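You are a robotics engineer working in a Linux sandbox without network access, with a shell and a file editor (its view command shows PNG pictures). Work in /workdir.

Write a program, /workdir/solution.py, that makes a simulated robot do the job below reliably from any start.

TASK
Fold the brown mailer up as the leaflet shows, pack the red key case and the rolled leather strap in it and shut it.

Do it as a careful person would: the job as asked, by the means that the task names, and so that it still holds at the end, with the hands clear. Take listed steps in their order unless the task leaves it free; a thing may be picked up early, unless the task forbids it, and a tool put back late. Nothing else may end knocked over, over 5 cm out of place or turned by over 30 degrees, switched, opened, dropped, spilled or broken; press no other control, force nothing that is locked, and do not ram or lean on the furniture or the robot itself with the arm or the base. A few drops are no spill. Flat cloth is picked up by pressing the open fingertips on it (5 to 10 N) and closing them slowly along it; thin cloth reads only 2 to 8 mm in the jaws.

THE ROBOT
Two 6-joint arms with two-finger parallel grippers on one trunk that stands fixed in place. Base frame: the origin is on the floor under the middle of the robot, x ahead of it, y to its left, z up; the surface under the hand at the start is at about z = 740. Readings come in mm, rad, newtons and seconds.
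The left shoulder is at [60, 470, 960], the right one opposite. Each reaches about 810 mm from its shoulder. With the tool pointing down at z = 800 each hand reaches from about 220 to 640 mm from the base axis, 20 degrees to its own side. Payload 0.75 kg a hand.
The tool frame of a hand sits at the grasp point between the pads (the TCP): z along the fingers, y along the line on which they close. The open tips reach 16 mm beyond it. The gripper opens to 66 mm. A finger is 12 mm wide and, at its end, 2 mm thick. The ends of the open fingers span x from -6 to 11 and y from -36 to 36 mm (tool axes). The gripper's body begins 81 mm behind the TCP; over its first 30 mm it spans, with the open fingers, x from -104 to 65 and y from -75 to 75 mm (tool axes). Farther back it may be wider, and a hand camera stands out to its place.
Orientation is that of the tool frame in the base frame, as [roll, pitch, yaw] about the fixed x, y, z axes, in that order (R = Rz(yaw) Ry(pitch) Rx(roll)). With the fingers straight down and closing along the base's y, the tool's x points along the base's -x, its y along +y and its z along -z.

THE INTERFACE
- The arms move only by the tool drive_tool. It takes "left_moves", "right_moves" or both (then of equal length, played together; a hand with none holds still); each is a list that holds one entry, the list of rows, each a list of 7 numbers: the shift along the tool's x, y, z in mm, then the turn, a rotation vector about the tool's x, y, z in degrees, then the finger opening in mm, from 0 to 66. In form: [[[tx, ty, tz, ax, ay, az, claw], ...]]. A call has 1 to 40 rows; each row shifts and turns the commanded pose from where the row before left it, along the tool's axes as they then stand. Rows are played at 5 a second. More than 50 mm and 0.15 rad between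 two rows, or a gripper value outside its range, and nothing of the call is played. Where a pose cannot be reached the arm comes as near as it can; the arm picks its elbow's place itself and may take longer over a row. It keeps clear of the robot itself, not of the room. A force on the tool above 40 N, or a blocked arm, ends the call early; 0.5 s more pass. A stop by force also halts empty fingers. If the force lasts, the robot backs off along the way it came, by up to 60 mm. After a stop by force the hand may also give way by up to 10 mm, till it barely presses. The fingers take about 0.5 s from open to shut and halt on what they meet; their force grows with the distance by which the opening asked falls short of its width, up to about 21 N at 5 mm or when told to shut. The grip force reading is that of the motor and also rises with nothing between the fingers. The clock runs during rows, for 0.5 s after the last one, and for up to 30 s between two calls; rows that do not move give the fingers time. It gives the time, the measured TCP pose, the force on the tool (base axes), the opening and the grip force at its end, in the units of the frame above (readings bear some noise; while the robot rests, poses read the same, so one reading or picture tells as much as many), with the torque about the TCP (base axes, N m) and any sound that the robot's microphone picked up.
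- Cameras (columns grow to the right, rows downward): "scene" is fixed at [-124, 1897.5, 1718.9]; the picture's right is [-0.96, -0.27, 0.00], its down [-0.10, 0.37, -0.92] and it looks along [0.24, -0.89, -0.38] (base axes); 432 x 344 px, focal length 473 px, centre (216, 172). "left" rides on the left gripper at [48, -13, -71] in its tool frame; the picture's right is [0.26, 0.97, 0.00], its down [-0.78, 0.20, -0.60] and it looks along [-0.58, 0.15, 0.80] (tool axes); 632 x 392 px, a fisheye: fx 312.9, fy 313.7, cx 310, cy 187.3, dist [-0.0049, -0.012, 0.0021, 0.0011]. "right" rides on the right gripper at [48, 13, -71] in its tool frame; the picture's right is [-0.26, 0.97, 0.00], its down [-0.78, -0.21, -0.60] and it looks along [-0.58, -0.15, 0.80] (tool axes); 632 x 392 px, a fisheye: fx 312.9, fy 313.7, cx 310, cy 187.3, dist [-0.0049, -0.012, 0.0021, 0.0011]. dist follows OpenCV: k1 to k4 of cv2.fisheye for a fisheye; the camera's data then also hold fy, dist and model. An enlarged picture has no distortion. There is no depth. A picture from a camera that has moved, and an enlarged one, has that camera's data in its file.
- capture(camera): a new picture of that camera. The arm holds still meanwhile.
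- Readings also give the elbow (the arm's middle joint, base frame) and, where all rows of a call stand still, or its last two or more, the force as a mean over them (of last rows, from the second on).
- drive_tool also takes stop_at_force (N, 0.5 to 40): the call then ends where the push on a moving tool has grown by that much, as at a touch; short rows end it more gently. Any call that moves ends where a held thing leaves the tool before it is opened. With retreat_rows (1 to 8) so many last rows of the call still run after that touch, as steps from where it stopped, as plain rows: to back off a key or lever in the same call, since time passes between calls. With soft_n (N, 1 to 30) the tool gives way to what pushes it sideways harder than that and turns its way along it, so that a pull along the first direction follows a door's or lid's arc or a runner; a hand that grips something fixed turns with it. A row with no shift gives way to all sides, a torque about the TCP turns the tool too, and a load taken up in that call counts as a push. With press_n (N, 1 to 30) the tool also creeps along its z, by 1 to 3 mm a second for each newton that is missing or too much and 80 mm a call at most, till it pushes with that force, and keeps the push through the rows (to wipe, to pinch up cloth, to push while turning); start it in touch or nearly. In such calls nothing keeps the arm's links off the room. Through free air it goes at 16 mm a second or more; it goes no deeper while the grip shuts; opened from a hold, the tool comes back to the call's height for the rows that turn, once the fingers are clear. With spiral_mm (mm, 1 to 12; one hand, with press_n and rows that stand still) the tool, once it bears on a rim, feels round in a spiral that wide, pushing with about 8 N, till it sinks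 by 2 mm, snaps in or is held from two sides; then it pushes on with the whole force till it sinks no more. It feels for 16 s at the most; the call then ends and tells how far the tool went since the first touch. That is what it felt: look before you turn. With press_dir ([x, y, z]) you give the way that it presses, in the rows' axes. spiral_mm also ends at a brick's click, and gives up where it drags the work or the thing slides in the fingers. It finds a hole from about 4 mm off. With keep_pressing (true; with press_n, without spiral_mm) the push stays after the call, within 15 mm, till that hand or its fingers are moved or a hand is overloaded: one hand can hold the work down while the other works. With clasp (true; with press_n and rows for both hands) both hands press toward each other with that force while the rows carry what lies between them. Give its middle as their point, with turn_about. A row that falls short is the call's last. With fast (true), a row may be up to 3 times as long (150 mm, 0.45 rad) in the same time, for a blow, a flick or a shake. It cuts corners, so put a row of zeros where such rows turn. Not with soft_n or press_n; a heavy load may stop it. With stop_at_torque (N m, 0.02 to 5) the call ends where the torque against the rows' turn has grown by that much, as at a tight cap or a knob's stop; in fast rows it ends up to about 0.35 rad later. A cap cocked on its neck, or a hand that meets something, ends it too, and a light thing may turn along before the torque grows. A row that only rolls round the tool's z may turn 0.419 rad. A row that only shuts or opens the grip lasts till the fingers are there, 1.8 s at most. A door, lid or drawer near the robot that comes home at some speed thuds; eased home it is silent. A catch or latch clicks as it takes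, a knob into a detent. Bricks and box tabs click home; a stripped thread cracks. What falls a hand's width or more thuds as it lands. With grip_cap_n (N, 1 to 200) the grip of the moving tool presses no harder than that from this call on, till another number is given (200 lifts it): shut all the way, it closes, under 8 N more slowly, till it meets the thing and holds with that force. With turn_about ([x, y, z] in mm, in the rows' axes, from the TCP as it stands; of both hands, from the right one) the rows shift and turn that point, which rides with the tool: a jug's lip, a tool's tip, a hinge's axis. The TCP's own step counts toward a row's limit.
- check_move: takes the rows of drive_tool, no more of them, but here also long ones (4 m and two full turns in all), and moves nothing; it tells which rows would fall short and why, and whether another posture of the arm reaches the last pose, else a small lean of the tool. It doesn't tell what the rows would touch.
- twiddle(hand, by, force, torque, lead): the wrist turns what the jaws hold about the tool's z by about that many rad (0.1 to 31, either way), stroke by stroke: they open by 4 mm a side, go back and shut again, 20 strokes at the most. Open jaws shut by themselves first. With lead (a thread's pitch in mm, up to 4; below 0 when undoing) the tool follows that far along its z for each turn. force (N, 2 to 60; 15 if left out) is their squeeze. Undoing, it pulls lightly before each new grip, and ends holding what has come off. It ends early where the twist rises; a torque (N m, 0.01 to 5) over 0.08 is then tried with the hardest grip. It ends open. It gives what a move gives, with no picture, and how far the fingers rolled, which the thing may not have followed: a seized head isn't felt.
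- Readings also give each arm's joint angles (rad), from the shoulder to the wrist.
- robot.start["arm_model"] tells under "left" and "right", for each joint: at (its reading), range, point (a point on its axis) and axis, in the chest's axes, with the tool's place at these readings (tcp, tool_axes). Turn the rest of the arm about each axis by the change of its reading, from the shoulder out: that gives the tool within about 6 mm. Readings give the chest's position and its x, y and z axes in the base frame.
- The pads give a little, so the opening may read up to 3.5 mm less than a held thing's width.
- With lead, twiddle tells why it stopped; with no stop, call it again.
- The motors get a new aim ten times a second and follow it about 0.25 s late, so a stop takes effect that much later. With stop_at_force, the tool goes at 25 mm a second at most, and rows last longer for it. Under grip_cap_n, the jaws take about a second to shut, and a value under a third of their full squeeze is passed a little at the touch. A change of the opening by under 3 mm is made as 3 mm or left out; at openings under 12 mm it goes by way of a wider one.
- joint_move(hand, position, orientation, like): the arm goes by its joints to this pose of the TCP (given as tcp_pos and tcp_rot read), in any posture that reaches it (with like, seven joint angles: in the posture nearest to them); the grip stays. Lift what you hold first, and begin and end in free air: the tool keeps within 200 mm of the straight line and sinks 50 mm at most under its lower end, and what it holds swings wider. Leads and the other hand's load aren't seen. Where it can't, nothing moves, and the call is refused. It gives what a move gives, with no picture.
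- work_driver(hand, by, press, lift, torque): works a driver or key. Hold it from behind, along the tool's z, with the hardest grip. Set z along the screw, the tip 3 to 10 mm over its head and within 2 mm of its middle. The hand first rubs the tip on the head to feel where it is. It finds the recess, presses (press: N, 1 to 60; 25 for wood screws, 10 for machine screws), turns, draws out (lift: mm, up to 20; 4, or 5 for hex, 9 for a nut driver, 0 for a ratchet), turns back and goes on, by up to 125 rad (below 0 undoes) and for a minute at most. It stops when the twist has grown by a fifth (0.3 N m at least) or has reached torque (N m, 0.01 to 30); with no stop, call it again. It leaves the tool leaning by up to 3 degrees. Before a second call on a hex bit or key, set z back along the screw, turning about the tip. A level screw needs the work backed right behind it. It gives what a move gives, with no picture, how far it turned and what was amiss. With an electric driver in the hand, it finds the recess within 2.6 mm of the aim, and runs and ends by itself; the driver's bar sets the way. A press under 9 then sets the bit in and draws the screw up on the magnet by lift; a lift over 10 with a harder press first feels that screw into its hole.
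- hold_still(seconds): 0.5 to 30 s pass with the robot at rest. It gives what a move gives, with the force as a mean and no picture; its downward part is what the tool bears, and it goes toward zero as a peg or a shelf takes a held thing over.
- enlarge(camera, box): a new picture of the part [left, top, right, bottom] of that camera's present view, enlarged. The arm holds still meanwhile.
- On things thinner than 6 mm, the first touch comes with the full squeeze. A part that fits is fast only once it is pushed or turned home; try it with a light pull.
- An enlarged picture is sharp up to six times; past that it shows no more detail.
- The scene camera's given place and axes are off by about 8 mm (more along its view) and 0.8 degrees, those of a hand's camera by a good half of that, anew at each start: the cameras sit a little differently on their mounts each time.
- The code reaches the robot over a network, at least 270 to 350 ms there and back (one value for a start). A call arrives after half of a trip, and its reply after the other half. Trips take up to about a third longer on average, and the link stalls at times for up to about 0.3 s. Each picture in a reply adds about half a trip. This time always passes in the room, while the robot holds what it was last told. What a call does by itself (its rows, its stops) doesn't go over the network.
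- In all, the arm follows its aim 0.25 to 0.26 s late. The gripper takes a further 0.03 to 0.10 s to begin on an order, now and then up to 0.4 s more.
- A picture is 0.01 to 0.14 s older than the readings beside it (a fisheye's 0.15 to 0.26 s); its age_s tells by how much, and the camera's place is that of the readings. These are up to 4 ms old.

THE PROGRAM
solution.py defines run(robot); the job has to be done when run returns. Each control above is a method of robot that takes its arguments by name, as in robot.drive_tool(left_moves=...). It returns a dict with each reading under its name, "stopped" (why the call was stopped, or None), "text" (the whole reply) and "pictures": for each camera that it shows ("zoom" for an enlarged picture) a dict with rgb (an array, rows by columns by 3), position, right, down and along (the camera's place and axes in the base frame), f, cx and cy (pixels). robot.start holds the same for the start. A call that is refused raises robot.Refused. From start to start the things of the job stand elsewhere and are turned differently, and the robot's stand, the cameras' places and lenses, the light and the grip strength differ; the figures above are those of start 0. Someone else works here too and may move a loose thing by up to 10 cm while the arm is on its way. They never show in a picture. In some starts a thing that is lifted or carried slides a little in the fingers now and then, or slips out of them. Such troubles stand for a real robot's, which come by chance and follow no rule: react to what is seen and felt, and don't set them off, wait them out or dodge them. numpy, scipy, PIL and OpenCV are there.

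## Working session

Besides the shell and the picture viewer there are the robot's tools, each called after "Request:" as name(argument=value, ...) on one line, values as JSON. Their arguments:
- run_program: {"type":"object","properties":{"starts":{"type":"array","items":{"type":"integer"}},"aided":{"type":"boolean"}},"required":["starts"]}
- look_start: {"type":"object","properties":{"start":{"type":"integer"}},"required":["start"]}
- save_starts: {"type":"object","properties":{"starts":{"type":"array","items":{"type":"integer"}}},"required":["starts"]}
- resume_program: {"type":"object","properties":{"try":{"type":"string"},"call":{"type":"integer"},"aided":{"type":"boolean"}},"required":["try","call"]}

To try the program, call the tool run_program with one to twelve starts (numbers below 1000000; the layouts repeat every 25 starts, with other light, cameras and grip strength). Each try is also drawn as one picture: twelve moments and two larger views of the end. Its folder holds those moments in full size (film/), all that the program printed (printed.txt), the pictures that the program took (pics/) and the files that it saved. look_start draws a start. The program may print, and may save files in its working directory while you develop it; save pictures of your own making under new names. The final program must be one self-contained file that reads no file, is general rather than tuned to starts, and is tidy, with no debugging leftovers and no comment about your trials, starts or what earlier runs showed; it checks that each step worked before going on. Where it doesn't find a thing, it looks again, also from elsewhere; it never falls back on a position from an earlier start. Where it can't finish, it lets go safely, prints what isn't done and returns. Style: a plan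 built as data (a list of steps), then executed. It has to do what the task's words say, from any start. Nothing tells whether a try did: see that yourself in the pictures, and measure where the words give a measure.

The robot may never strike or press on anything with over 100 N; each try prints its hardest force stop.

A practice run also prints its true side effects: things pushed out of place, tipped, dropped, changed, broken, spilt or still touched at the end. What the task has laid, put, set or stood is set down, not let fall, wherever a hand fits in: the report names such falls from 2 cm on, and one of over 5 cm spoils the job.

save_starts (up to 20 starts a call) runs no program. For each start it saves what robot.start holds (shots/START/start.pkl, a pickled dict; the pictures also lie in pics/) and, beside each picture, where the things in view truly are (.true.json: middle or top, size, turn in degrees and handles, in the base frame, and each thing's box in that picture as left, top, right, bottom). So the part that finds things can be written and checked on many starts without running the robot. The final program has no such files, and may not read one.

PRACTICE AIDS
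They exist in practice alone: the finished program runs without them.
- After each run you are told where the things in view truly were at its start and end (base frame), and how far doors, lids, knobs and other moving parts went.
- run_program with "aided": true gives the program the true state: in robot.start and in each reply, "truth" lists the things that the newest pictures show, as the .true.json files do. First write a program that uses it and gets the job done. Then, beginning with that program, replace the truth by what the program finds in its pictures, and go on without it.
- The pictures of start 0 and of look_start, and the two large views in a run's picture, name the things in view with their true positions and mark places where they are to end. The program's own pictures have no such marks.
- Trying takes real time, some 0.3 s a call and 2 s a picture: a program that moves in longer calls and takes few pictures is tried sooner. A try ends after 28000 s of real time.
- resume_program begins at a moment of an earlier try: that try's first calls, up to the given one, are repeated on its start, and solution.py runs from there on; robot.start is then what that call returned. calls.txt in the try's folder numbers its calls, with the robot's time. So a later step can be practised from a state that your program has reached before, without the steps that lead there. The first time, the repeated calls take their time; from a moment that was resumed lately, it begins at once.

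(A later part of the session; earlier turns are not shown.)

```bash
cd /workdir && ls && cat core.py
```

```text
core.py
dev.py
e1.py
e2.py
e3.py
e4.py
e5.py
e6.py
kin.py
lib0.py
mk.sh
mont.py
pics
pnp.pkl
runs
shots
solution.py
start0
t0.py
t1.py
t10.py
t11.py
t12.py
t13.py
t2.py
t3.py
t4.py
t5.py
t6.py
t7.py
t8.py
t9.py
vis.py
vis0.py
import cv2
import numpy as np
from scipy.optimize import least_squares
from scipy.spatial.transform import Rotation as Rot

TABLE = 740.0                      # height of the work top
HANDS = ('left', 'right')
SIDE = {'left': 1, 'right': -1}
OTHER = {'left': 'right', 'right': 'left'}
TIP = 16.0                         # the fingertips' reach beyond the TCP


class Trouble(Exception):
    """A step did not work, and could not be put right."""


# ---------------------------------------------------------------- geometry

def rx(deg):
    c, s = np.cos(np.radians(deg)), np.sin(np.radians(deg))
    return np.array([[1, 0, 0], [0, c, -s], [0, s, c]])


def ry(deg):
    c, s = np.cos(np.radians(deg)), np.sin(np.radians(deg))
    return np.array([[c, 0, s], [0, 1, 0], [-s, 0, c]])


def rz(deg):
    c, s = np.cos(np.radians(deg)), np.sin(np.radians(deg))
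    return np.array([[c, -s, 0], [s, c, 0], [0, 0, 1]])


def turn(vec):
    """Rotation matrix of a rotation vector in degrees."""
    return Rot.from_rotvec(vec, degrees=True).as_matrix()


def turn_of(R):
    """Rotation vector in degrees of a rotation matrix."""
    return Rot.from_matrix(R).as_rotvec(degrees=True)


def frame(pos=(0, 0, 0), R=np.eye(3)):
    T = np.eye(4)
    T[:3, :3], T[:3, 3] = R, pos
    return T


def inv(T):
    return frame(-T[:3, :3].T @ T[:3, 3], T[:3, :3].T)


def carry(T, points):
    return np.asarray(points, float) @ T[:3, :3].T + T[:3, 3]


def between(A, B, t):
    return frame(A[:3, 3] + t * (B[:3, 3] - A[:3, 3]), A[:3, :3] @ turn(t * turn_of(A[:3, :3].T @ B[:3, :3])))


def heading(T):
    return np.degrees(np.arctan2(T[1, 0], T[0, 0]))


def wrap(deg, period=360):
    return (deg + period / 2) % period - period / 2


def aim(azimuth, tilt, spin=0):
    """Tool axes: fingers tilted from straight down towards an azimuth; spin 0 has the hand camera underneath."""
    return rz(azimuth) @ ry(-tilt) @ rz(spin) @ np.diag([-1.0, 1.0, -1.0])


# ---------------------------------------------------------------- the arms

class Arm:
    """One arm: its kinematics, the errors of its readings and the pose that it was last told.

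    All poses are those of the point between the fingertips, with the tool's axes."""
    FLANGE = np.array([[0.0, 0, 1], [0, 1, 0], [-1, 0, 0]])
    MOTORS = np.eye(6) + np.outer(np.eye(6)[2], np.eye(6)[1])       # the forearm dips with the upper arm's lean

    def __init__(self, hand, start):
        self.hand = hand
        model = start['arm_model'][hand]
        points = np.array(model['point'], float)
        self.shoulder = points[1] + start['chest position']
        self.upper = np.linalg.norm(points[3] - points[1])
        self.fore = np.linalg.norm(points[5] - points[3])
        self.wrist = np.linalg.norm(model['tcp'] - points[5]) + TIP
        self.offsets = np.zeros(6)          # true joint angles less read ones, degrees
        self.shift = np.zeros(3)            # true place of the shoulder less the read one
        self.mount = np.zeros(6)            # the camera's shift (mm) and turn (degrees) on its mount
        axes = Rot.from_matrix(np.array(model['tool_axes']).T).as_matrix()
        self.told = frame(np.add(model['tcp'], start['chest position']) + TIP * axes[:, 2], axes)
        self.joints = self.solve(self.told, self.posture(start))
        self.drift = np.zeros(6)            # which way each motor last turned, -1 to 1
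        self.trim = np.zeros(6)             # what has to be added to the motors' aim to get them there
        self.aimed = self.joints
        self.goal = self.told
        self.width = float(start[hand + '_width'])

    def read(self, reply):
        R = Rot.from_euler('xyz', reply[self.hand + '_tcp_rot']).as_matrix()
        return frame(reply[self.hand + '_tcp_pos'] + TIP * R[:, 2], R)

    def posture(self, reply):
        j = np.degrees(reply[self.hand + '_joint angles'])
        return np.array([0, 0, 0, -SIDE[self.hand] * j[4], j[5], -SIDE[self.hand] * j[6]])

    def place(self, q):
        """Pose at joint angles: waist, upper arm's lean, forearm's dip, and the wrist's roll, pitch and roll."""
        waist = rz(q[0])
        fore = waist @ ry(q[2])
        R = fore @ rx(q[3]) @ ry(q[4]) @ rx(q[5]) @ self.FLANGE
        return frame(self.shoulder + self.upper * (waist @ ry(q[1]))[:, 2] + self.fore * fore[:, 0]
                     + self.wrist * R[:, 2], R)

    def stretch(self, T):
        return np.linalg.norm(T[:3, 3] - self.wrist * T[:3, 2] - self.shoulder)

    def solve(self, T, near):
        """Joint angles at a pose, in the wrist posture nearest to the given angles."""
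        w = T[:3, 3] - self.wrist * T[:3, 2] - self.shoulder
        a, b = self.upper, self.fore
        d = min(np.linalg.norm(w), a + b - 1e-3)
        waist = np.degrees(np.arctan2(w[1], w[0]))
        rise = np.degrees(np.arctan2(w[2], np.hypot(w[0], w[1])))
        lean = 90 - rise - np.degrees(np.arccos((a * a + d * d - b * b) / (2 * a * d)))
        dip = np.degrees(np.arccos((b * b + d * d - a * a) / (2 * b * d))) - rise
        M = (rz(waist) @ ry(dip)).T @ T[:3, :3] @ self.FLANGE.T
        roll, pitch, spin = np.degrees([np.arctan2(M[1, 0], -M[2, 0]), np.arccos(np.clip(M[0, 0], -1, 1)),
                                        np.arctan2(M[0, 1], M[0, 2])])
        both = [np.array([waist, lean, dip, roll, pitch, spin]),
                np.array([waist, lean, dip, roll + 180, -pitch, spin + 180])]
        for q in both:
            q[3:] = near[3:] + wrap(q[3:] - near[3:])
        return min(both, key=lambda q: np.abs(q - near)[3:].sum())

    def allows(self, q):
        """Whether joint angles lie within the arm's ranges, short of a straight elbow."""
        return q[1] < 79 and 16 < 90 + q[2] - q[1] < 160 and abs(q[3]) < 172 and -102 < q[4] < 123 and abs(q[5]) < 172

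    def true(self, T):
        """Where the hand truly is when it reads T."""
        return frame(self.shift) @ self.place(self.solve(T, self.joints) + self.offsets)

    def reach(self, T, near):
        """The joint readings at which the hand truly is at T."""
        joints = self.solve(frame(-self.shift) @ T, near + self.offsets) - self.offsets
        if not self.allows(joints):
            raise Trouble('the %s hand cannot reach %s, joints %s' % (self.hand, T[:3, 3].round(), joints.round()))
        return joints

    def row_to(self, joints, width):
        """The row that takes the arm to these readings, against its sag and its friction."""
        T = self.place(joints)
        lever = np.linalg.norm((T[:3, 3] - 150 * T[:3, 2] - self.shoulder)[:2])
        forearm = lever - self.upper * np.sin(np.radians(joints[1]))
        outward = T[:2, 2] @ rz(joints[0])[:2, 0]
        sag = np.array([0, 0.0017 * (lever - 430), 0.0021 * (forearm - 250), 0, -0.46 * outward, 0])
        slack = np.array([0.15, 0.16 + 0.0013 * lever, 0.4, 0.14, 0.14, 0.14])
        aimed = joints + self.MOTORS @ (self.trim - sag)
        self.drift = np.clip(self.drift + np.linalg.solve(self.MOTORS, aimed - self.aimed) / 0.1, -1, 1)
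        told = self.place(aimed + self.MOTORS @ (slack * self.drift))
        back = frame((0, 0, -TIP))
        step = inv(self.told @ back) @ told @ back
        self.told, self.aimed, self.joints, self.width = told, aimed, joints, float(width)
        return [*map(float, step[:3, 3]), *map(float, turn_of(step[:3, :3])), self.width]


class Rig:
    """The robot, driven by true poses."""

    def __init__(self, robot):
        self.robot = robot
        self.reply = robot.start
        self.arms = {h: Arm(h, robot.start) for h in HANDS}

    def where(self, hand):
        arm = self.arms[hand]
        return arm.true(arm.read(self.reply))

    def follow(self, paths, step=25.0, settle=1):
        """Takes the hands along their paths, lists of (pose, opening) that are played together."""
        stops = {h: [(self.arms[h].goal, self.arms[h].joints, self.arms[h].width)] for h in paths}
        for k in range(max(map(len, paths.values()))):
            legs = {h: (stops[h][-1][0], *path[min(k, len(path) - 1)]) for h, path in paths.items()}
            n = max(max(1, np.linalg.norm((B - A)[:3, 3]) / step,
                        np.linalg.norm(turn_of(A[:3, :3].T @ B[:3, :3])) / min(6.5, step / 2)) for A, B, _ in legs.values())
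            n = int(np.ceil(n - 1e-6))
            for h, (A, B, width) in legs.items():
                for i in range(1, n + 1):
                    T = between(A, B, i / n)
                    stops[h].append((T, self.arms[h].reach(T, stops[h][-1][1]), width))
        rows = {}
        for h in paths:
            arm = self.arms[h]
            rows[h] = [arm.row_to(joints, width) for _, joints, width in stops[h][1:]] + [[0.0] * 6 + [arm.width]] * settle
            arm.goal = stops[h][-1][0]
        for k in range(0, len(rows[h]), 40):
            self.reply = self.robot.drive_tool(**{h + '_moves': [r[k:k + 40]] for h, r in rows.items()})
            if self.reply['stopped'] or 'out of reach' in self.reply['text']:
                for h in rows:
                    self.resync(h)
                raise Trouble('the arm was stopped: %s' % (self.reply['stopped'] or 'out of reach'))

    def learn(self, hands, gain=0.4):
        """Takes note of how far hands that stand in free air are off their goal."""
        for h in hands:
            arm = self.arms[h]
            miss = np.linalg.solve(arm.MOTORS, arm.joints - arm.solve(arm.read(self.reply), arm.joints))
            if abs(arm.joints[4]) < 25:
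                miss[3] = miss[5] = 0
            arm.trim = np.clip(arm.trim + gain * miss, -1.5, 1.5)

    def true_up(self, *hands):
        """Corrects hands that stand in free air until they read their goal."""
        for _ in range(3):
            off = [h for h in hands if np.linalg.norm((self.where(h) - self.arms[h].goal)[:3, 3]) > 1.5]
            self.learn(off, 0.7)
            if off:
                self.follow({h: [(self.arms[h].goal, self.arms[h].width)] for h in off})

    def resync(self, hand):
        arm = self.arms[hand]
        arm.told = arm.read(self.reply)
        arm.aimed = arm.joints = arm.solve(arm.told, arm.posture(self.reply))
        arm.goal, arm.drift = arm.true(arm.told), np.zeros(6)

    def picture(self, hand):
        return View(self.robot.capture(camera=hand)['pictures'][hand], self.arms[hand])
```

```bash
cd /workdir && cat vis.py && cat dev.py && cat mk.sh && cat e4.py
```

```text
# ---------------------------------------------------------------- pictures

def camera_mount(hand):
    s = SIDE[hand]
    right, along = np.array([0.2564 * s, 0.9666, 0]), np.array([-0.5767, 0.153 * s, 0.8025])
    R = Rot.from_matrix(np.column_stack([right, np.cross(along, right), along])).as_matrix()
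    return frame((48, -12.7 * s, -71.3 - TIP), R)


class View:
    """A picture of a hand camera."""

    def __init__(self, picture, arm):
        self.lens = picture
        self.arm = arm
        axes = np.column_stack([picture[k] for k in ('right', 'down', 'along')])
        read = frame(picture['position'], Rot.from_matrix(axes).as_matrix()) @ inv(camera_mount(arm.hand))
        self.joints = arm.solve(read, arm.joints)
        self.rgb = cv2.GaussianBlur(picture['rgb'].astype(np.float32), (0, 0), 0.7)
        self.light = self.rgb.mean(-1)
        dark = cv2.morphologyEx((self.light < 58).astype(np.uint8), cv2.MORPH_OPEN, np.ones((5, 5)))
        self.hidden = cv2.dilate(dark, np.ones((5, 5))) > 0
        self.warm = np.where(self.hidden, np.nan, self.rgb[..., 0] - self.rgb[..., 2])
        self.card = np.clip((self.warm / (self.light + 10) - 0.1) * 6, -1, 1)
        self.mount = camera_mount(arm.hand)

    def pose(self, errors=None):
        """The camera's true pose, given the arm's errors."""
        e = np.r_[self.arm.offsets, self.arm.shift, self.arm.mount] if errors is None else errors
        return frame(e[6:9]) @ self.arm.place(self.joints + e[:6]) @ self.mount @ frame(e[9:12], turn(e[12:]))

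    def pixels(self, X):
        """Projects points given in the camera's frame."""
        c = self.lens
        r = np.hypot(X[..., 0], X[..., 1]) + 1e-9
        a = np.arctan2(r, X[..., 2])
        s = a * np.polyval([*c['dist'][::-1], 1], a * a) / r
        return np.stack([c['cx'] + c['f'] * X[..., 0] * s, c['cy'] + c['fy'] * X[..., 1] * s], -1)


def sample(image, pixels):
    flat = pixels.reshape(-1, pixels.shape[-2], 2).astype(np.float32)
    out = cv2.remap(image, flat[..., 0], flat[..., 1], cv2.INTER_LINEAR, borderValue=[np.nan] * 3)
    return out.reshape(pixels.shape[:-1] + image.shape[2:])


def look_pose(hand, target, distance, R):
    """The hand's pose, with axes R, that shows the target just above the fingertips in its picture."""
    mount = camera_mount(hand)
    ray = mount[:3, :3] @ [0, -0.2, 0.98]
    return frame(target - R @ (mount[:3, 3] + distance * ray), R)


# ---------------------------------------------------------------- the flat blank

RIM = [[(-106, 0), (-107.5, 5.5), (-111.5, 9.5), (-117, 11), (-117, 86), (-115.5, 86), (-113, 110), (-99.5, 135),
        (-61, 135)],
       [(-55.3, 137), (-55.3, 152.5), (-51, 152.5), (-48.5, 219.8), (-39, 219.8)], [(-18, 219.8), (18, 219.8)],
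       [(39, 219.8), (48.5, 219.8), (51, 152.5), (55.3, 152.5), (55.3, 137)],
       [(61, 135), (99.5, 135), (113, 110), (115, 92)],
       [(123, 92), (126, 98), (137, 112), (150, 123), (165, 131.5), (197, 131.5), (215.5, 78), (222.5, 78),
        (222.5, 72.5), (259, 72.5), (266.7, 71), (273.1, 66.6), (277.5, 60.2), (279, 52.5), (279, 0)]]


def rim_points():
    points, normals = [], []
    for line in RIM:
        for a, b in zip(np.array(line[:-1], float), np.array(line[1:], float)):
            length = np.linalg.norm(b - a)
            n, t = max(1, int(length / 5)), (b - a) / length
            for p in a + np.outer((np.arange(n) + 0.5) / n, b - a):
                for s in (1, -1):
                    points.append([p[0], s * p[1], 3])
                    normals.append([-t[1], s * t[0], 0])
    return np.array(points), np.array(normals)


RIM_POINTS, RIM_NORMALS = rim_points()


def rim_score(view, T, margin):
    """How well the blank at pose(s) T in the camera's frame has card just inside its rim and none outside."""
    def at(points):
        return sample(view.card, view.pixels(np.einsum('...ij,pj->...pi', T[..., :3, :3], points) + T[..., None, :3, 3]))
    inside = at(RIM_POINTS - margin * RIM_NORMALS)
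    return np.nansum(inside - at(RIM_POINTS + margin * RIM_NORMALS), -1) + 0.3 * np.nansum(inside, -1)


def search_blank(view):
    """The blank's rough pose in the base frame."""
    eye = inv(view.pose())
    best = frame((350, -50, TABLE))
    for reach, stride, swing, notch, margin in ((190, 15, 72, 8, 14), (20, 5, 8, 2, 7)):
        shifts = np.arange(-reach, reach + 1, stride)
        found = []
        for yaw in heading(best) + np.arange(-swing, swing + 1, notch):
            poses = np.array([frame(best[:3, 3] + (x, y, 0), rz(yaw)) for x in shifts for y in shifts])
            scores = rim_score(view, eye @ poses, margin)
            found.append((scores.max(), poses[scores.argmax()]))
        best = max(found, key=lambda f: f[0])[1]
    return best


def fit_blank(view, guess, swing):
    """The flat blank's pose in the camera's frame, from its rim; None if the picture doesn't show it."""
    T = inv(view.pose()) @ guess
    angles = np.arange(-swing, swing + 0.1)
    poses = np.array([frame(R=turn((a, b, c))) @ T for a in angles for b in angles for c in (-swing / 2, 0, swing / 2)])
    T = poses[rim_score(view, poses, 4).argmax()]
    along = np.cross(RIM_NORMALS, [0, 0, 1])
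    for radius in (14, 10, 6, 4, 3, 3):
        here = view.pixels(carry(T, RIM_POINTS))
        normal = (view.pixels(carry(T, RIM_POINTS + along)) - here) @ [[0, 1], [-1, 0]]
        outward = view.pixels(carry(T, RIM_POINTS + RIM_NORMALS)) - here
        normal *= (np.sign((normal * outward).sum(1)) / np.linalg.norm(normal, axis=1))[:, None]
        spots = np.arange(-radius - 1, radius + 1.1, 0.5)
        profile = sample(view.warm, here[:, None] + spots[None, :, None] * normal[:, None])
        drop, spots = profile[:, :-4] - profile[:, 4:], spots[2:-2]
        seen = ~np.isnan(drop).any(1)
        drop = np.nan_to_num(drop)
        weight = np.clip(drop - 0.6 * drop.max(1)[:, None], 0, None) * (abs(spots - spots[drop.argmax(1)][:, None]) < 2.1)
        edge = here + ((weight @ spots) / (weight.sum(1) + 1e-9))[:, None] * normal
        good = seen & (drop.max(1) > 8)
        if good.sum() < 40:
            return None

        def misses(x):
            moved = frame(x[:3], turn(x[3:] / 5)) @ T
            return ((view.pixels(carry(moved, RIM_POINTS[good])) - edge[good]) * normal[good]).sum(1)
        fit = least_squares(misses, np.zeros(6), loss='cauchy', f_scale=max(0.6, radius / 6))
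        T = frame(fit.x[:3], turn(fit.x[3:] / 5)) @ T
    return T if (abs(fit.fun) < 1).sum() > max(40, 0.7 * seen.sum()) else None


def calibrate(arms, sightings, box):
    """Fits the arms' errors and the blank's pose to sightings (view, blank in the camera's frame)."""
    spread = np.array([0.7, 0.7, 0.7, 3, 3, 3, 8, 4, 4, 4, 4, 4, 0.4, 0.4, 0.4])

    def unpack(x):
        return (frame(box[:3, 3] + (x[0], x[1], 0), rz(heading(box) + x[2])),
                {h: x[3 + 15 * k:18 + 15 * k] for k, h in enumerate(HANDS)})

    def misses(x):
        pose, errors = unpack(x)
        out = [errors[h] / spread for h in HANDS]
        for view, seen in sightings:
            model = inv(view.pose(errors[view.arm.hand])) @ pose
            middle = carry(inv(seen), (0, 0, 0.8 * np.linalg.norm(seen[:3, 3])))
            out += [(carry(model, middle) - carry(seen, middle)) / 0.5, turn_of(model[:3, :3] @ seen[:3, :3].T) / 0.15]
        return np.concatenate(out)
    x = np.concatenate([np.zeros(3)] + [np.r_[arms[h].offsets, arms[h].shift, arms[h].mount] for h in HANDS])
    fit = least_squares(misses, x, loss='soft_l1', f_scale=3)
    pose, errors = unpack(fit.x)
    for h in HANDS:
        arms[h].offsets, arms[h].shift, arms[h].mount = np.split(errors[h], [6, 9])
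        arms[h].goal = arms[h].true(arms[h].place(arms[h].joints))
    return pose, np.sqrt(np.mean(fit.fun[30:] ** 2))


# Views of the blank: azimuth from the arm's own, tilt, spin, distance, and the point looked at (u, v to the hand's side)
SURVEY = [(0, 0, 0, 300, (50, 30)), (0, 5, 75, 260, (50, 60)), (0, 30, 80, 240, (60, 60)), (35, 30, 60, 230, (60, 60)),
          (30, 25, -10, 230, (20, 50)), (0, 28, -70, 230, (40, 60)), (-35, 30, -70, 240, (40, 60)),
          (0, -5, -50, 230, (40, 110))]


def park_pose(hand):
    return frame((300, 300 * SIDE[hand], 950), aim(-40 * SIDE[hand], 0))


def survey(rig):
    """Finds the blank and learns the arms' errors from pictures of it."""
    rig.follow({h: [(park_pose(h), 66)] for h in HANDS}, step=40)
    box, sightings = frame((350, -100, TABLE)), []
    for hand in ('right', 'left'):
        arm, s = rig.arms[hand], SIDE[hand]
        for k, (azimuth, tilt, spin, distance, (u, v)) in enumerate(SURVEY):
            target = carry(box, (u, s * v, 0))
            own = np.degrees(np.arctan2(*(target - arm.shoulder)[1::-1]))
            pose = look_pose(hand, target, distance, aim(own - s * azimuth, tilt, s * spin))
            while arm.stretch(pose) > 585:
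                pose[:2, 3] -= 5 * rz(own)[:2, 0]
            rig.follow({hand: [(pose, 66)]}, step=40, settle=2)
            rig.learn([hand])
            view = rig.picture(hand)
            seen = fit_blank(view, search_blank(view) if k == 0 else box, 4 if k == 0 else 7)
            if seen is not None:
                sightings.append((view, seen))
                box, misfit = calibrate(rig.arms, sightings, box)
            else:
                print('no fit', hand, k)
        rig.follow({hand: [(park_pose(hand), 66)]}, step=40)
    print('box', box[:3, 3], heading(box), 'misfit', misfit)
    for h in HANDS:
        print(h, rig.arms[h].offsets, rig.arms[h].shift, rig.arms[h].mount)
    return box, sightings

import pickle, time, os, json
np.set_printoptions(precision=1, suppress=True, linewidth=220)
SHORT = lambda n: n.replace('brown mailer ', '').replace('right ', 'R').replace('left ', 'L').replace(' wall', '').replace(' ear', 'E').replace('lid wing', 'wing').replace('wall top', 'top').replace('tuck ', '')
class Spy:
    def __init__(s, robot, n=0):
        s._r, s.n, s.start, s.Refused, s.truth = robot, n, robot.start, robot.Refused, robot.start.get('truth')
    def __getattr__(s, k):
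        f = getattr(s._r, k)
        def g(**a):
            r = f(**a); s.n += 1; s.truth = r.get('truth', s.truth)
            odd = [l for l in r['text'].split('\n') if not l.startswith(('t:', 'left_', 'right_', 'chest', 'left joints', 'right joints', 'taken')) and 'times; it has' not in l and l.strip()]
            if odd: print('  TEXT', s.n, odd)
            return r
        return g
def tbox(rig):
    T = {t['name']: t for t in rig.robot.truth or []}
    return T
def tell(rig, tag='', box=None, hands=HANDS):
    T = tbox(rig); m = T.get('brown mailer')
    s = '[%d %.0fs] %s ' % (rig.robot.n, rig.reply['t'], tag)
    if m and box is not None: s += 'box %s %s t%s ' % (m['centre'], m['yaw'] + 90, m['tilt'])
    s += ' '.join('%s=%d' % (SHORT(k), round(T[k]['now'])) for k in sorted(T) if 'now' in T[k] and abs(T[k]['now']) > .5)
    for h in hands:
        W = rig.where(h); g = rig.arms[h].goal; B = inv(box) if box is not None else np.eye(4)
        s += ' | %s tip %s err %s F %s w %s' % (h[0], carry(B, W[:3, 3]), B[:3, :3] @ (W - g)[:3, 3], B[:3, :3] @ rig.reply[h + '_ft_force'], rig.reply[h + '_width'])
    print(s)
def snap(rig, P=None, half=170):
    c = rig.scene; P = np.array(P if P is not None else (370, 0, 790.)); d = P - c['position']
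    q = np.array([c['cx'] + c['f'] * (d @ c['right']) / (d @ c['along']), c['cy'] + c['f'] * (d @ c['down']) / (d @ c['along'])]); s = half * c['f'] / np.linalg.norm(d)
    return rig.robot.enlarge(camera='scene', box=[int(max(0, q[0] - s * 1.25)), int(max(0, q[1] - s)), int(min(432, q[0] + s * 1.25)), int(min(344, q[1] + s))])
def save(rig, tag, **extra):
    d = dict(arms={h: dict(a.__dict__) for h, a in rig.arms.items()}, n=rig.robot.n, scene=rig.scene, reply={k: v for k, v in rig.reply.items() if k != 'pictures'}, extra=extra)
    pickle.dump(d, open('st_%s.pkl' % tag, 'wb')); print('saved', tag, 'at call', rig.robot.n)
def fresh(robot):
    rig = Rig(Spy(robot)); rig.scene = {k: v for k, v in robot.start['pictures']['scene'].items() if k != 'rgb'}
    return rig
def load(robot, path):
    d = pickle.load(open('/workdir/runs/' + path, 'rb'))
    rig = Rig.__new__(Rig); rig.robot = Spy(robot, d['n']); rig.reply = d['reply']; rig.scene = d['scene']; rig.arms = {}
    for h in HANDS:
        rig.arms[h] = Arm.__new__(Arm); rig.arms[h].drift = np.zeros(6); rig.arms[h].trim = np.zeros(6); rig.arms[h].__dict__.update(d['arms'][h])
    return rig, d['extra']
def truebox(rig, box0=None, first=None):
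    """box pose from truth, in the calibrated gauge"""
    T = tbox(rig); m = T['brown mailer']
    ax = [np.array(t['axis']) * (1 if 'left' in k else -1) for k, t in T.items() if k.endswith('outer wall')]
    yaw = m['yaw'] + 90
    return frame([*m['centre'][:2], 740], rz(yaw))
class Lab:
    """experiment helper: poses in the box frame, box tracked from truth"""
    def __init__(s, rig, box, G=None):
        s.rig, s.box = rig, box
        s.G = G if G is not None else frame(box[:3, 3] - truebox(rig)[:3, 3])
    def P(s, p, R, w=0, finger=0):
        R = s.box[:3, :3] @ R
        return (frame(carry(s.box, p) - finger * R[:, 1] * w / 2, R), w)
    def track(s): s.box = s.G @ truebox(s.rig)
    def show(s, tag, hands=(), pic=None, half=150):
        if pic is not None: snap(s.rig, carry(s.box, pic), half)
        tell(s.rig, tag, s.box, hands)
    def go(s, step=25, settle=1, **paths): s.rig.follow(paths, step=step, settle=settle)
def cs(a): return np.cos(np.radians(a))
def sn(a): return np.sin(np.radians(a))
def ang(rig, short):
    for k, t in tbox(rig).items():
        if SHORT(k) == short: return t['now']
def tipzoom(rig, hand, y=0, half=55):
    X = carry(inv(camera_mount(hand)), (0, y, 0)); r = np.hypot(X[0], X[1]); a = np.arctan2(r, X[2])
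    c = np.array([310 + 313 * X[0] * a / r, 187 + 313 * X[1] * a / r])
    return rig.robot.enlarge(camera=hand, box=[int(c[0] - half), int(c[1] - half * .65), int(c[0] + half), int(c[1] + half * .65)])
#!/bin/bash
cd /workdir; cat core.py vis.py dev.py "$@" > solution.py; python3 -c "import solution"
def run(robot):
    rig,ex=load(robot,'023_start13/st_ear.pkl'); L=Lab(rig,ex['box'],ex['G']); P=L.P; L.track()
    def QQ(c,az,R,w,f):
        d=rz(az)[:,0]; c=np.array(c,float)
        return lambda rad,a,z=0:P(c-d*rad*cs(a)+[0,0,z+rad*sn(a)],R,w,f)
    Q=QQ((-85,-85,1.5),90,aim(90,0,-90),0,0)
    L.go(right=[Q(75,50),Q(75,90),Q(65,120),Q(42,120)],step=20)
    for a in (80,60,35,8):
        L.go(right=[Q(42,b) for b in range(100,a,-15)]+[Q(42,a)],step=12); L.show('back to',['right'])
        L.go(right=[Q(42,b) for b in range(a+10,120,15)],step=15); L.show('rel')
    L.go(right=[Q(75,100)],step=20)
    Q=QQ((-54,-40,0),0,aim(0,16,90),20,1); r=63
    L.go(right=[Q(r+10,0,70),Q(r+8,0,8)],step=30); rig.true_up('right')
    L.go(right=[Q(r+4,0,-0.5),Q(r-12,0,-0.5)],step=4); L.show('pin',['right'])
    L.go(right=[Q(r-o,a,0.5) for a,o in ((15,12),(30,11),(45,9),(60,7))],step=20); L.show('lift',['right'])
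    L.go(right=[Q(r+15,55,10)],step=20); L.show('rel',[],(-60,0,20)); L.track()
    save(rig,'front',box=L.box,G=L.G)
```

View /workdir/start0/pics/000_scene.png

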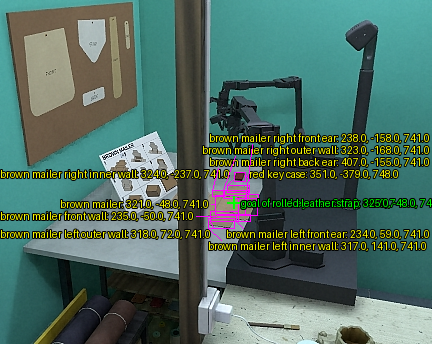

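```bash
cd /workdir && ls pics runs runs/024_start13 && cat e5.py e6.py | head -80; cat shots/13/pics/*left.true.json | head -c 5000; ls shots/13 shots/13/pics
```

```text
pics:
blank.png
blank_raw.png
m.png
m1.png
m2.png

runs:
003_start2
004_start13
005_start11
005_start13
006_start0
006_start11
007_start0
007_start13
008_start13
009_start13
010_start13
011_start13
012_start13
013_start13
014_start13
015_start13
016_start13
016_start4
017_start13
018_start13
019_start13
020_start13
021_start13
022_start13
023_start13
024_start13

runs/024_start13:
calls.txt
film
film.png
pics
printed.txt
solution.py
import re
def rows_between(A,B,n,w):
    back=frame((0,0,-TIP)); out=[]; prev=A
    for i in range(1,n+1):
        T=between(A,B,i/n); s=inv(prev@back)@T@back; prev=T
        out.append([*map(float,s[:3,3]),*map(float,turn_of(s[:3,:3])),w])
    return out
def run(robot):
    rig,ex=load(robot,'008_start13/st_cal.pkl'); rob=robot
    cur={h:rig.arms[h].told for h in HANDS}
    first=True
    for name,R,w in [('vert s0',aim(0,0,0),0),('vert s90',aim(0,0,90),0),('vert s90 open',aim(0,0,90),66),('vert s180',aim(0,0,180),0),('az0 t15 s90',aim(0,15,90),66),('az0 t30 s90',aim(0,30,90),0),('az0 t30 s0',aim(0,30,0),0),('az0 t45 s90',aim(0,45,90),0),('az90 t30 s-90',aim(90,30,-90),0),('az90 t45 s0',aim(90,45,0),0),('az60 t45 s0',aim(60,45,0),0),('az180 t20 s-90',aim(180,20,-90),0)]:
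        out=[]
        for y,z in ((-80,741),(-80,800),(-160,741)):
            A=frame((330,y,z),R); B=frame((130,y,z),R)
            rows=rows_between(cur['right'],A,1,w)+rows_between(A,B,25,w)
            r=rob.check_move(right_moves=[rows])
            if first: print(r['text'][:900]); first=False
            m=re.search(r'row[s]? (\d+)',r['text'])
            out.append((330-8*(int(m.group(1))-1),'body' in r['text']) if m else None)
        print(name,out)
    # hand against hand
    for name,RL,RR in [('vert s90',aim(-90,0,90),aim(90,0,-90)),('vert s0',aim(-90,0,0),aim(90,0,0)),('t15 s90',aim(-90,15,90),aim(90,15,-90)),('t30 s90',aim(-90,30,90),aim(90,30,-90)),('t30 s0',aim(-90,30,0),aim(90,30,0)),('t45 s0',aim(-90,45,0),aim(90,45,0)),('t45 s90',aim(-90,45,90),aim(90,45,-90))]:
        mv={}
        for h,R in (('left',RL),('right',RR)):
            s=SIDE[h]; A=frame((320,s*150,760),R); B=frame((320,0,760),R)
            mv[h+'_moves']=[rows_between(cur[h],A,1,0)+rows_between(A,B,30,0)]
        r=rob.check_move(**mv); m=re.search(r'row[s]? (\d+)',r['text'])
        print(name,2*(150-5*(int(m.group(1))-1)) if m else None,r['text'][:300])
def run(robot):
    rig=fresh(robot); rng=np.random.default_rng(1); log=[]
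    Arm.SLACK=np.zeros(6)
    def rec(tag):
        log.append(dict(tag=tag,t=rig.reply['t'],**{h:dict(cmd=rig.arms[h].joints.copy(),got=rig.arms[h].solve(rig.arms[h].read(rig.reply),rig.arms[h].joints),F=rig.reply[h+'_ft_force'],M=rig.reply[h+'_wrist_torque'],J=rig.reply[h+'_joint angles']) for h in HANDS}))
    for x,y,tilt,spin in [(380,150,0,0),(400,110,40,-90),(300,280,10,0),(480,120,35,0)]:
        cur={h:frame((x,SIDE[h]*y,830),aim(-SIDE[h]*65,tilt,-SIDE[h]*spin)) for h in HANDS}; home=dict(cur)
        rig.follow({h:[(cur[h],0)] for h in HANDS},step=30); rec('big')
        rig.reply=rig.robot.hold_still(seconds=3); rec('hold')
        for k in range(26):
            size=rng.choice([1,2,4,8,16,30])
            for h in HANDS:
                d=rng.normal(size=3); d/=np.linalg.norm(d)
                if d@(cur[h]-home[h])[:3,3]>5: d=-d
                cur[h]=frame(cur[h][:3,3]+size*d,cur[h][:3,:3])
            st=rng.choice([3,8,25])
            rig.follow({h:[(cur[h],0)] for h in HANDS},step=st,settle=0); rec('s%d v%d'%(size,st))
            if k%6==5: rig.reply=rig.robot.hold_still(seconds=2); rec('hold')
    pickle.dump(log,open('log.pkl','wb'))
{"time_s": 0.0, "things": [{"name": "brown mailer", "centre": [320.0, -93.0, 741.0], "size": [176.0, 108.0, 3.0], "yaw": -85.0, "tilt": 0, "foot_top_z": [740.0, 743.0], "box": [97, -70, 277, 62]}, {"name": "red key case", "centre": [383.0, -435.0, 748.0], "size": [85.0, 46.0, 16.0], "yaw": 19.0, "tilt": 0, "foot_top_z": [740.0, 756.0], "box": [-30, 3, 33, 94]}, {"name": "brown mailer inside", "top": [324.0, -93.0, 743.0], "size": [132.0, 81.0], "yaw": -85.0}, {"name": "rolled leather strap", "centre": [370.0, 283.0, 751.0], "size": [54.0, 54.0, 22.0], "yaw": -90.0, "tilt": 0, "foot_top_z": [740.0, 762.0], "box": [460, 72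, 504, 120]}, {"name": "brown mailer right inner wall", "centre": [337.0, -281.0, 741.0], "handles": [[339.0, -305.0, 741.0]], "moves": "turns", "axis": [-1.0, -0.09, 0.0], "pivot": [334.0, -250.0, 741.0], "now": 0.0, "shut_open": [90.0, 0.0], "box": [21, -44, 111, 67]}, {"name": "brown mailer right wall top", "centre": [334.0, -247.0, 741.0], "moves": "turns", "axis": [-1.0, -0.09, 0.0], "pivot": [334.0, -244.0, 741.0], "now": 0.0, "shut_open": [90.0, 0.0], "box": [54, -42, 113, 56]}, {"name": "brown mailer right outer wall", "centre": [331.0, -213.0, 741.0], "moves": "turns", "axis": [-1.0, -0.09, 0.0], "pivot": [328.0, -181.0, 741.0], "now": -0.0, "shut_open": [90.0, 0.0], "box": [55, -57, 154, 63]}, {"name": "brown mailer right back ear", "centre": [414.0, -193.0, 741.0], "handles": [[411.0, -212.0, 741.0]], "moves": "turns", "axis": [-1.0, -0.09, 0.0], "pivot": [413.0, -170.0, 741.0], "now": 0.0, "shut_open": [90.0, 0.0], "box": [90, 39, 141, 95]}, {"name": "brown mailer left back ear", "centre": [393.0, 23.0, 741.0], "handles": [[388.0, 41.0, 741.0]], "moves": "turns", "axis": [1.0, 0.09, 0.0], "pivot": [398.0, 0.0, 741.0], "now": 0.0, "shut_open": [90.0, 0.0], "box": [263, 41, 309, 89]}, {"name": "brown mailer left outer wall", "centre": [308.0, 26.0, 741.0], "moves": "turns", "axis": [1.0, 0.09, 0.0], "pivot": [311.0, -5.0, 741.0], "now": -0.0, "shut_open": [90.0, 0.0], "box": [269, -54, 341, 45]}, {"name": "brown mailer left wall top", "centre": [305.0, 61.0, 741.0], "moves": "turns", "axis": [1.0, 0.09, 0.0], "pivot": [305.0, 58.0, 741.0], "now": 0.0, "shut_open": [90.0, 0.0], "box": [322, -46, 346, 43]}, {"name": "brown mailer right front ear", "centre": [246.0, -209.0, 741.0], "handles": [[252.0, -227.0, 741.0]], "moves": "turns", "axis": [-1.0, -0.09, 0.0],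 "pivot": [242.0, -186.0, 741.0], "now": -0.0, "shut_open": [90.0, 0.0], "box": [77, -96, 149, -26]}, {"name": "brown mailer left inner wall", "centre": [302.0, 95.0, 741.0], "handles": [[300.0, 118.0, 741.0]], "moves": "turns", "axis": [1.0, 0.09, 0.0], "pivot": [305.0, 64.0, 741.0], "now": 0.0, "shut_open": [90.0, 0.0], "box": [328, -45, 407, 49]}, {"name": "brown mailer left lid wing", "centre": [479.0, 23.0, 741.0], "handles": [[487.0, 46.0, 741.0]], "moves": "turns", "axis": [1.0, 0.09, 0.0], "pivot": [479.0, -1.0, 741.0], "now": 0.0, "shut_open": [90.0, 0.0], "box": [255, 91, 298, 160]}, {"name": "brown mailer back wall", "centre": [405.0, -85.0, 741.0], "moves": "turns", "axis": [0.09, -1.0, 0.0], "pivot": [373.0, -88.0, 741.0], "now": -0.0, "shut_open": [90.0, 0.0], "box": [120, 25, 267, 102]}, {"name": "brown mailer left front ear", "centre": [226.0, 7.0, 741.0], "handles": [[228.0, 26.0, 741.0]], "moves": "turns", "axis": [1.0, 0.09, 0.0], "pivot": [226.0, -17.0, 741.0], "now": -0.0, "shut_open": [90.0, 0.0], "box": [273, -103, 327, -52]}]}shots/13:
pics
start.pkl

shots/13/pics:
000_left.json
000_left.png
000_left.true.json
000_right.json
000_right.png
000_right.true.json
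000_scene.json
000_scene.png
000_scene.true.json
```

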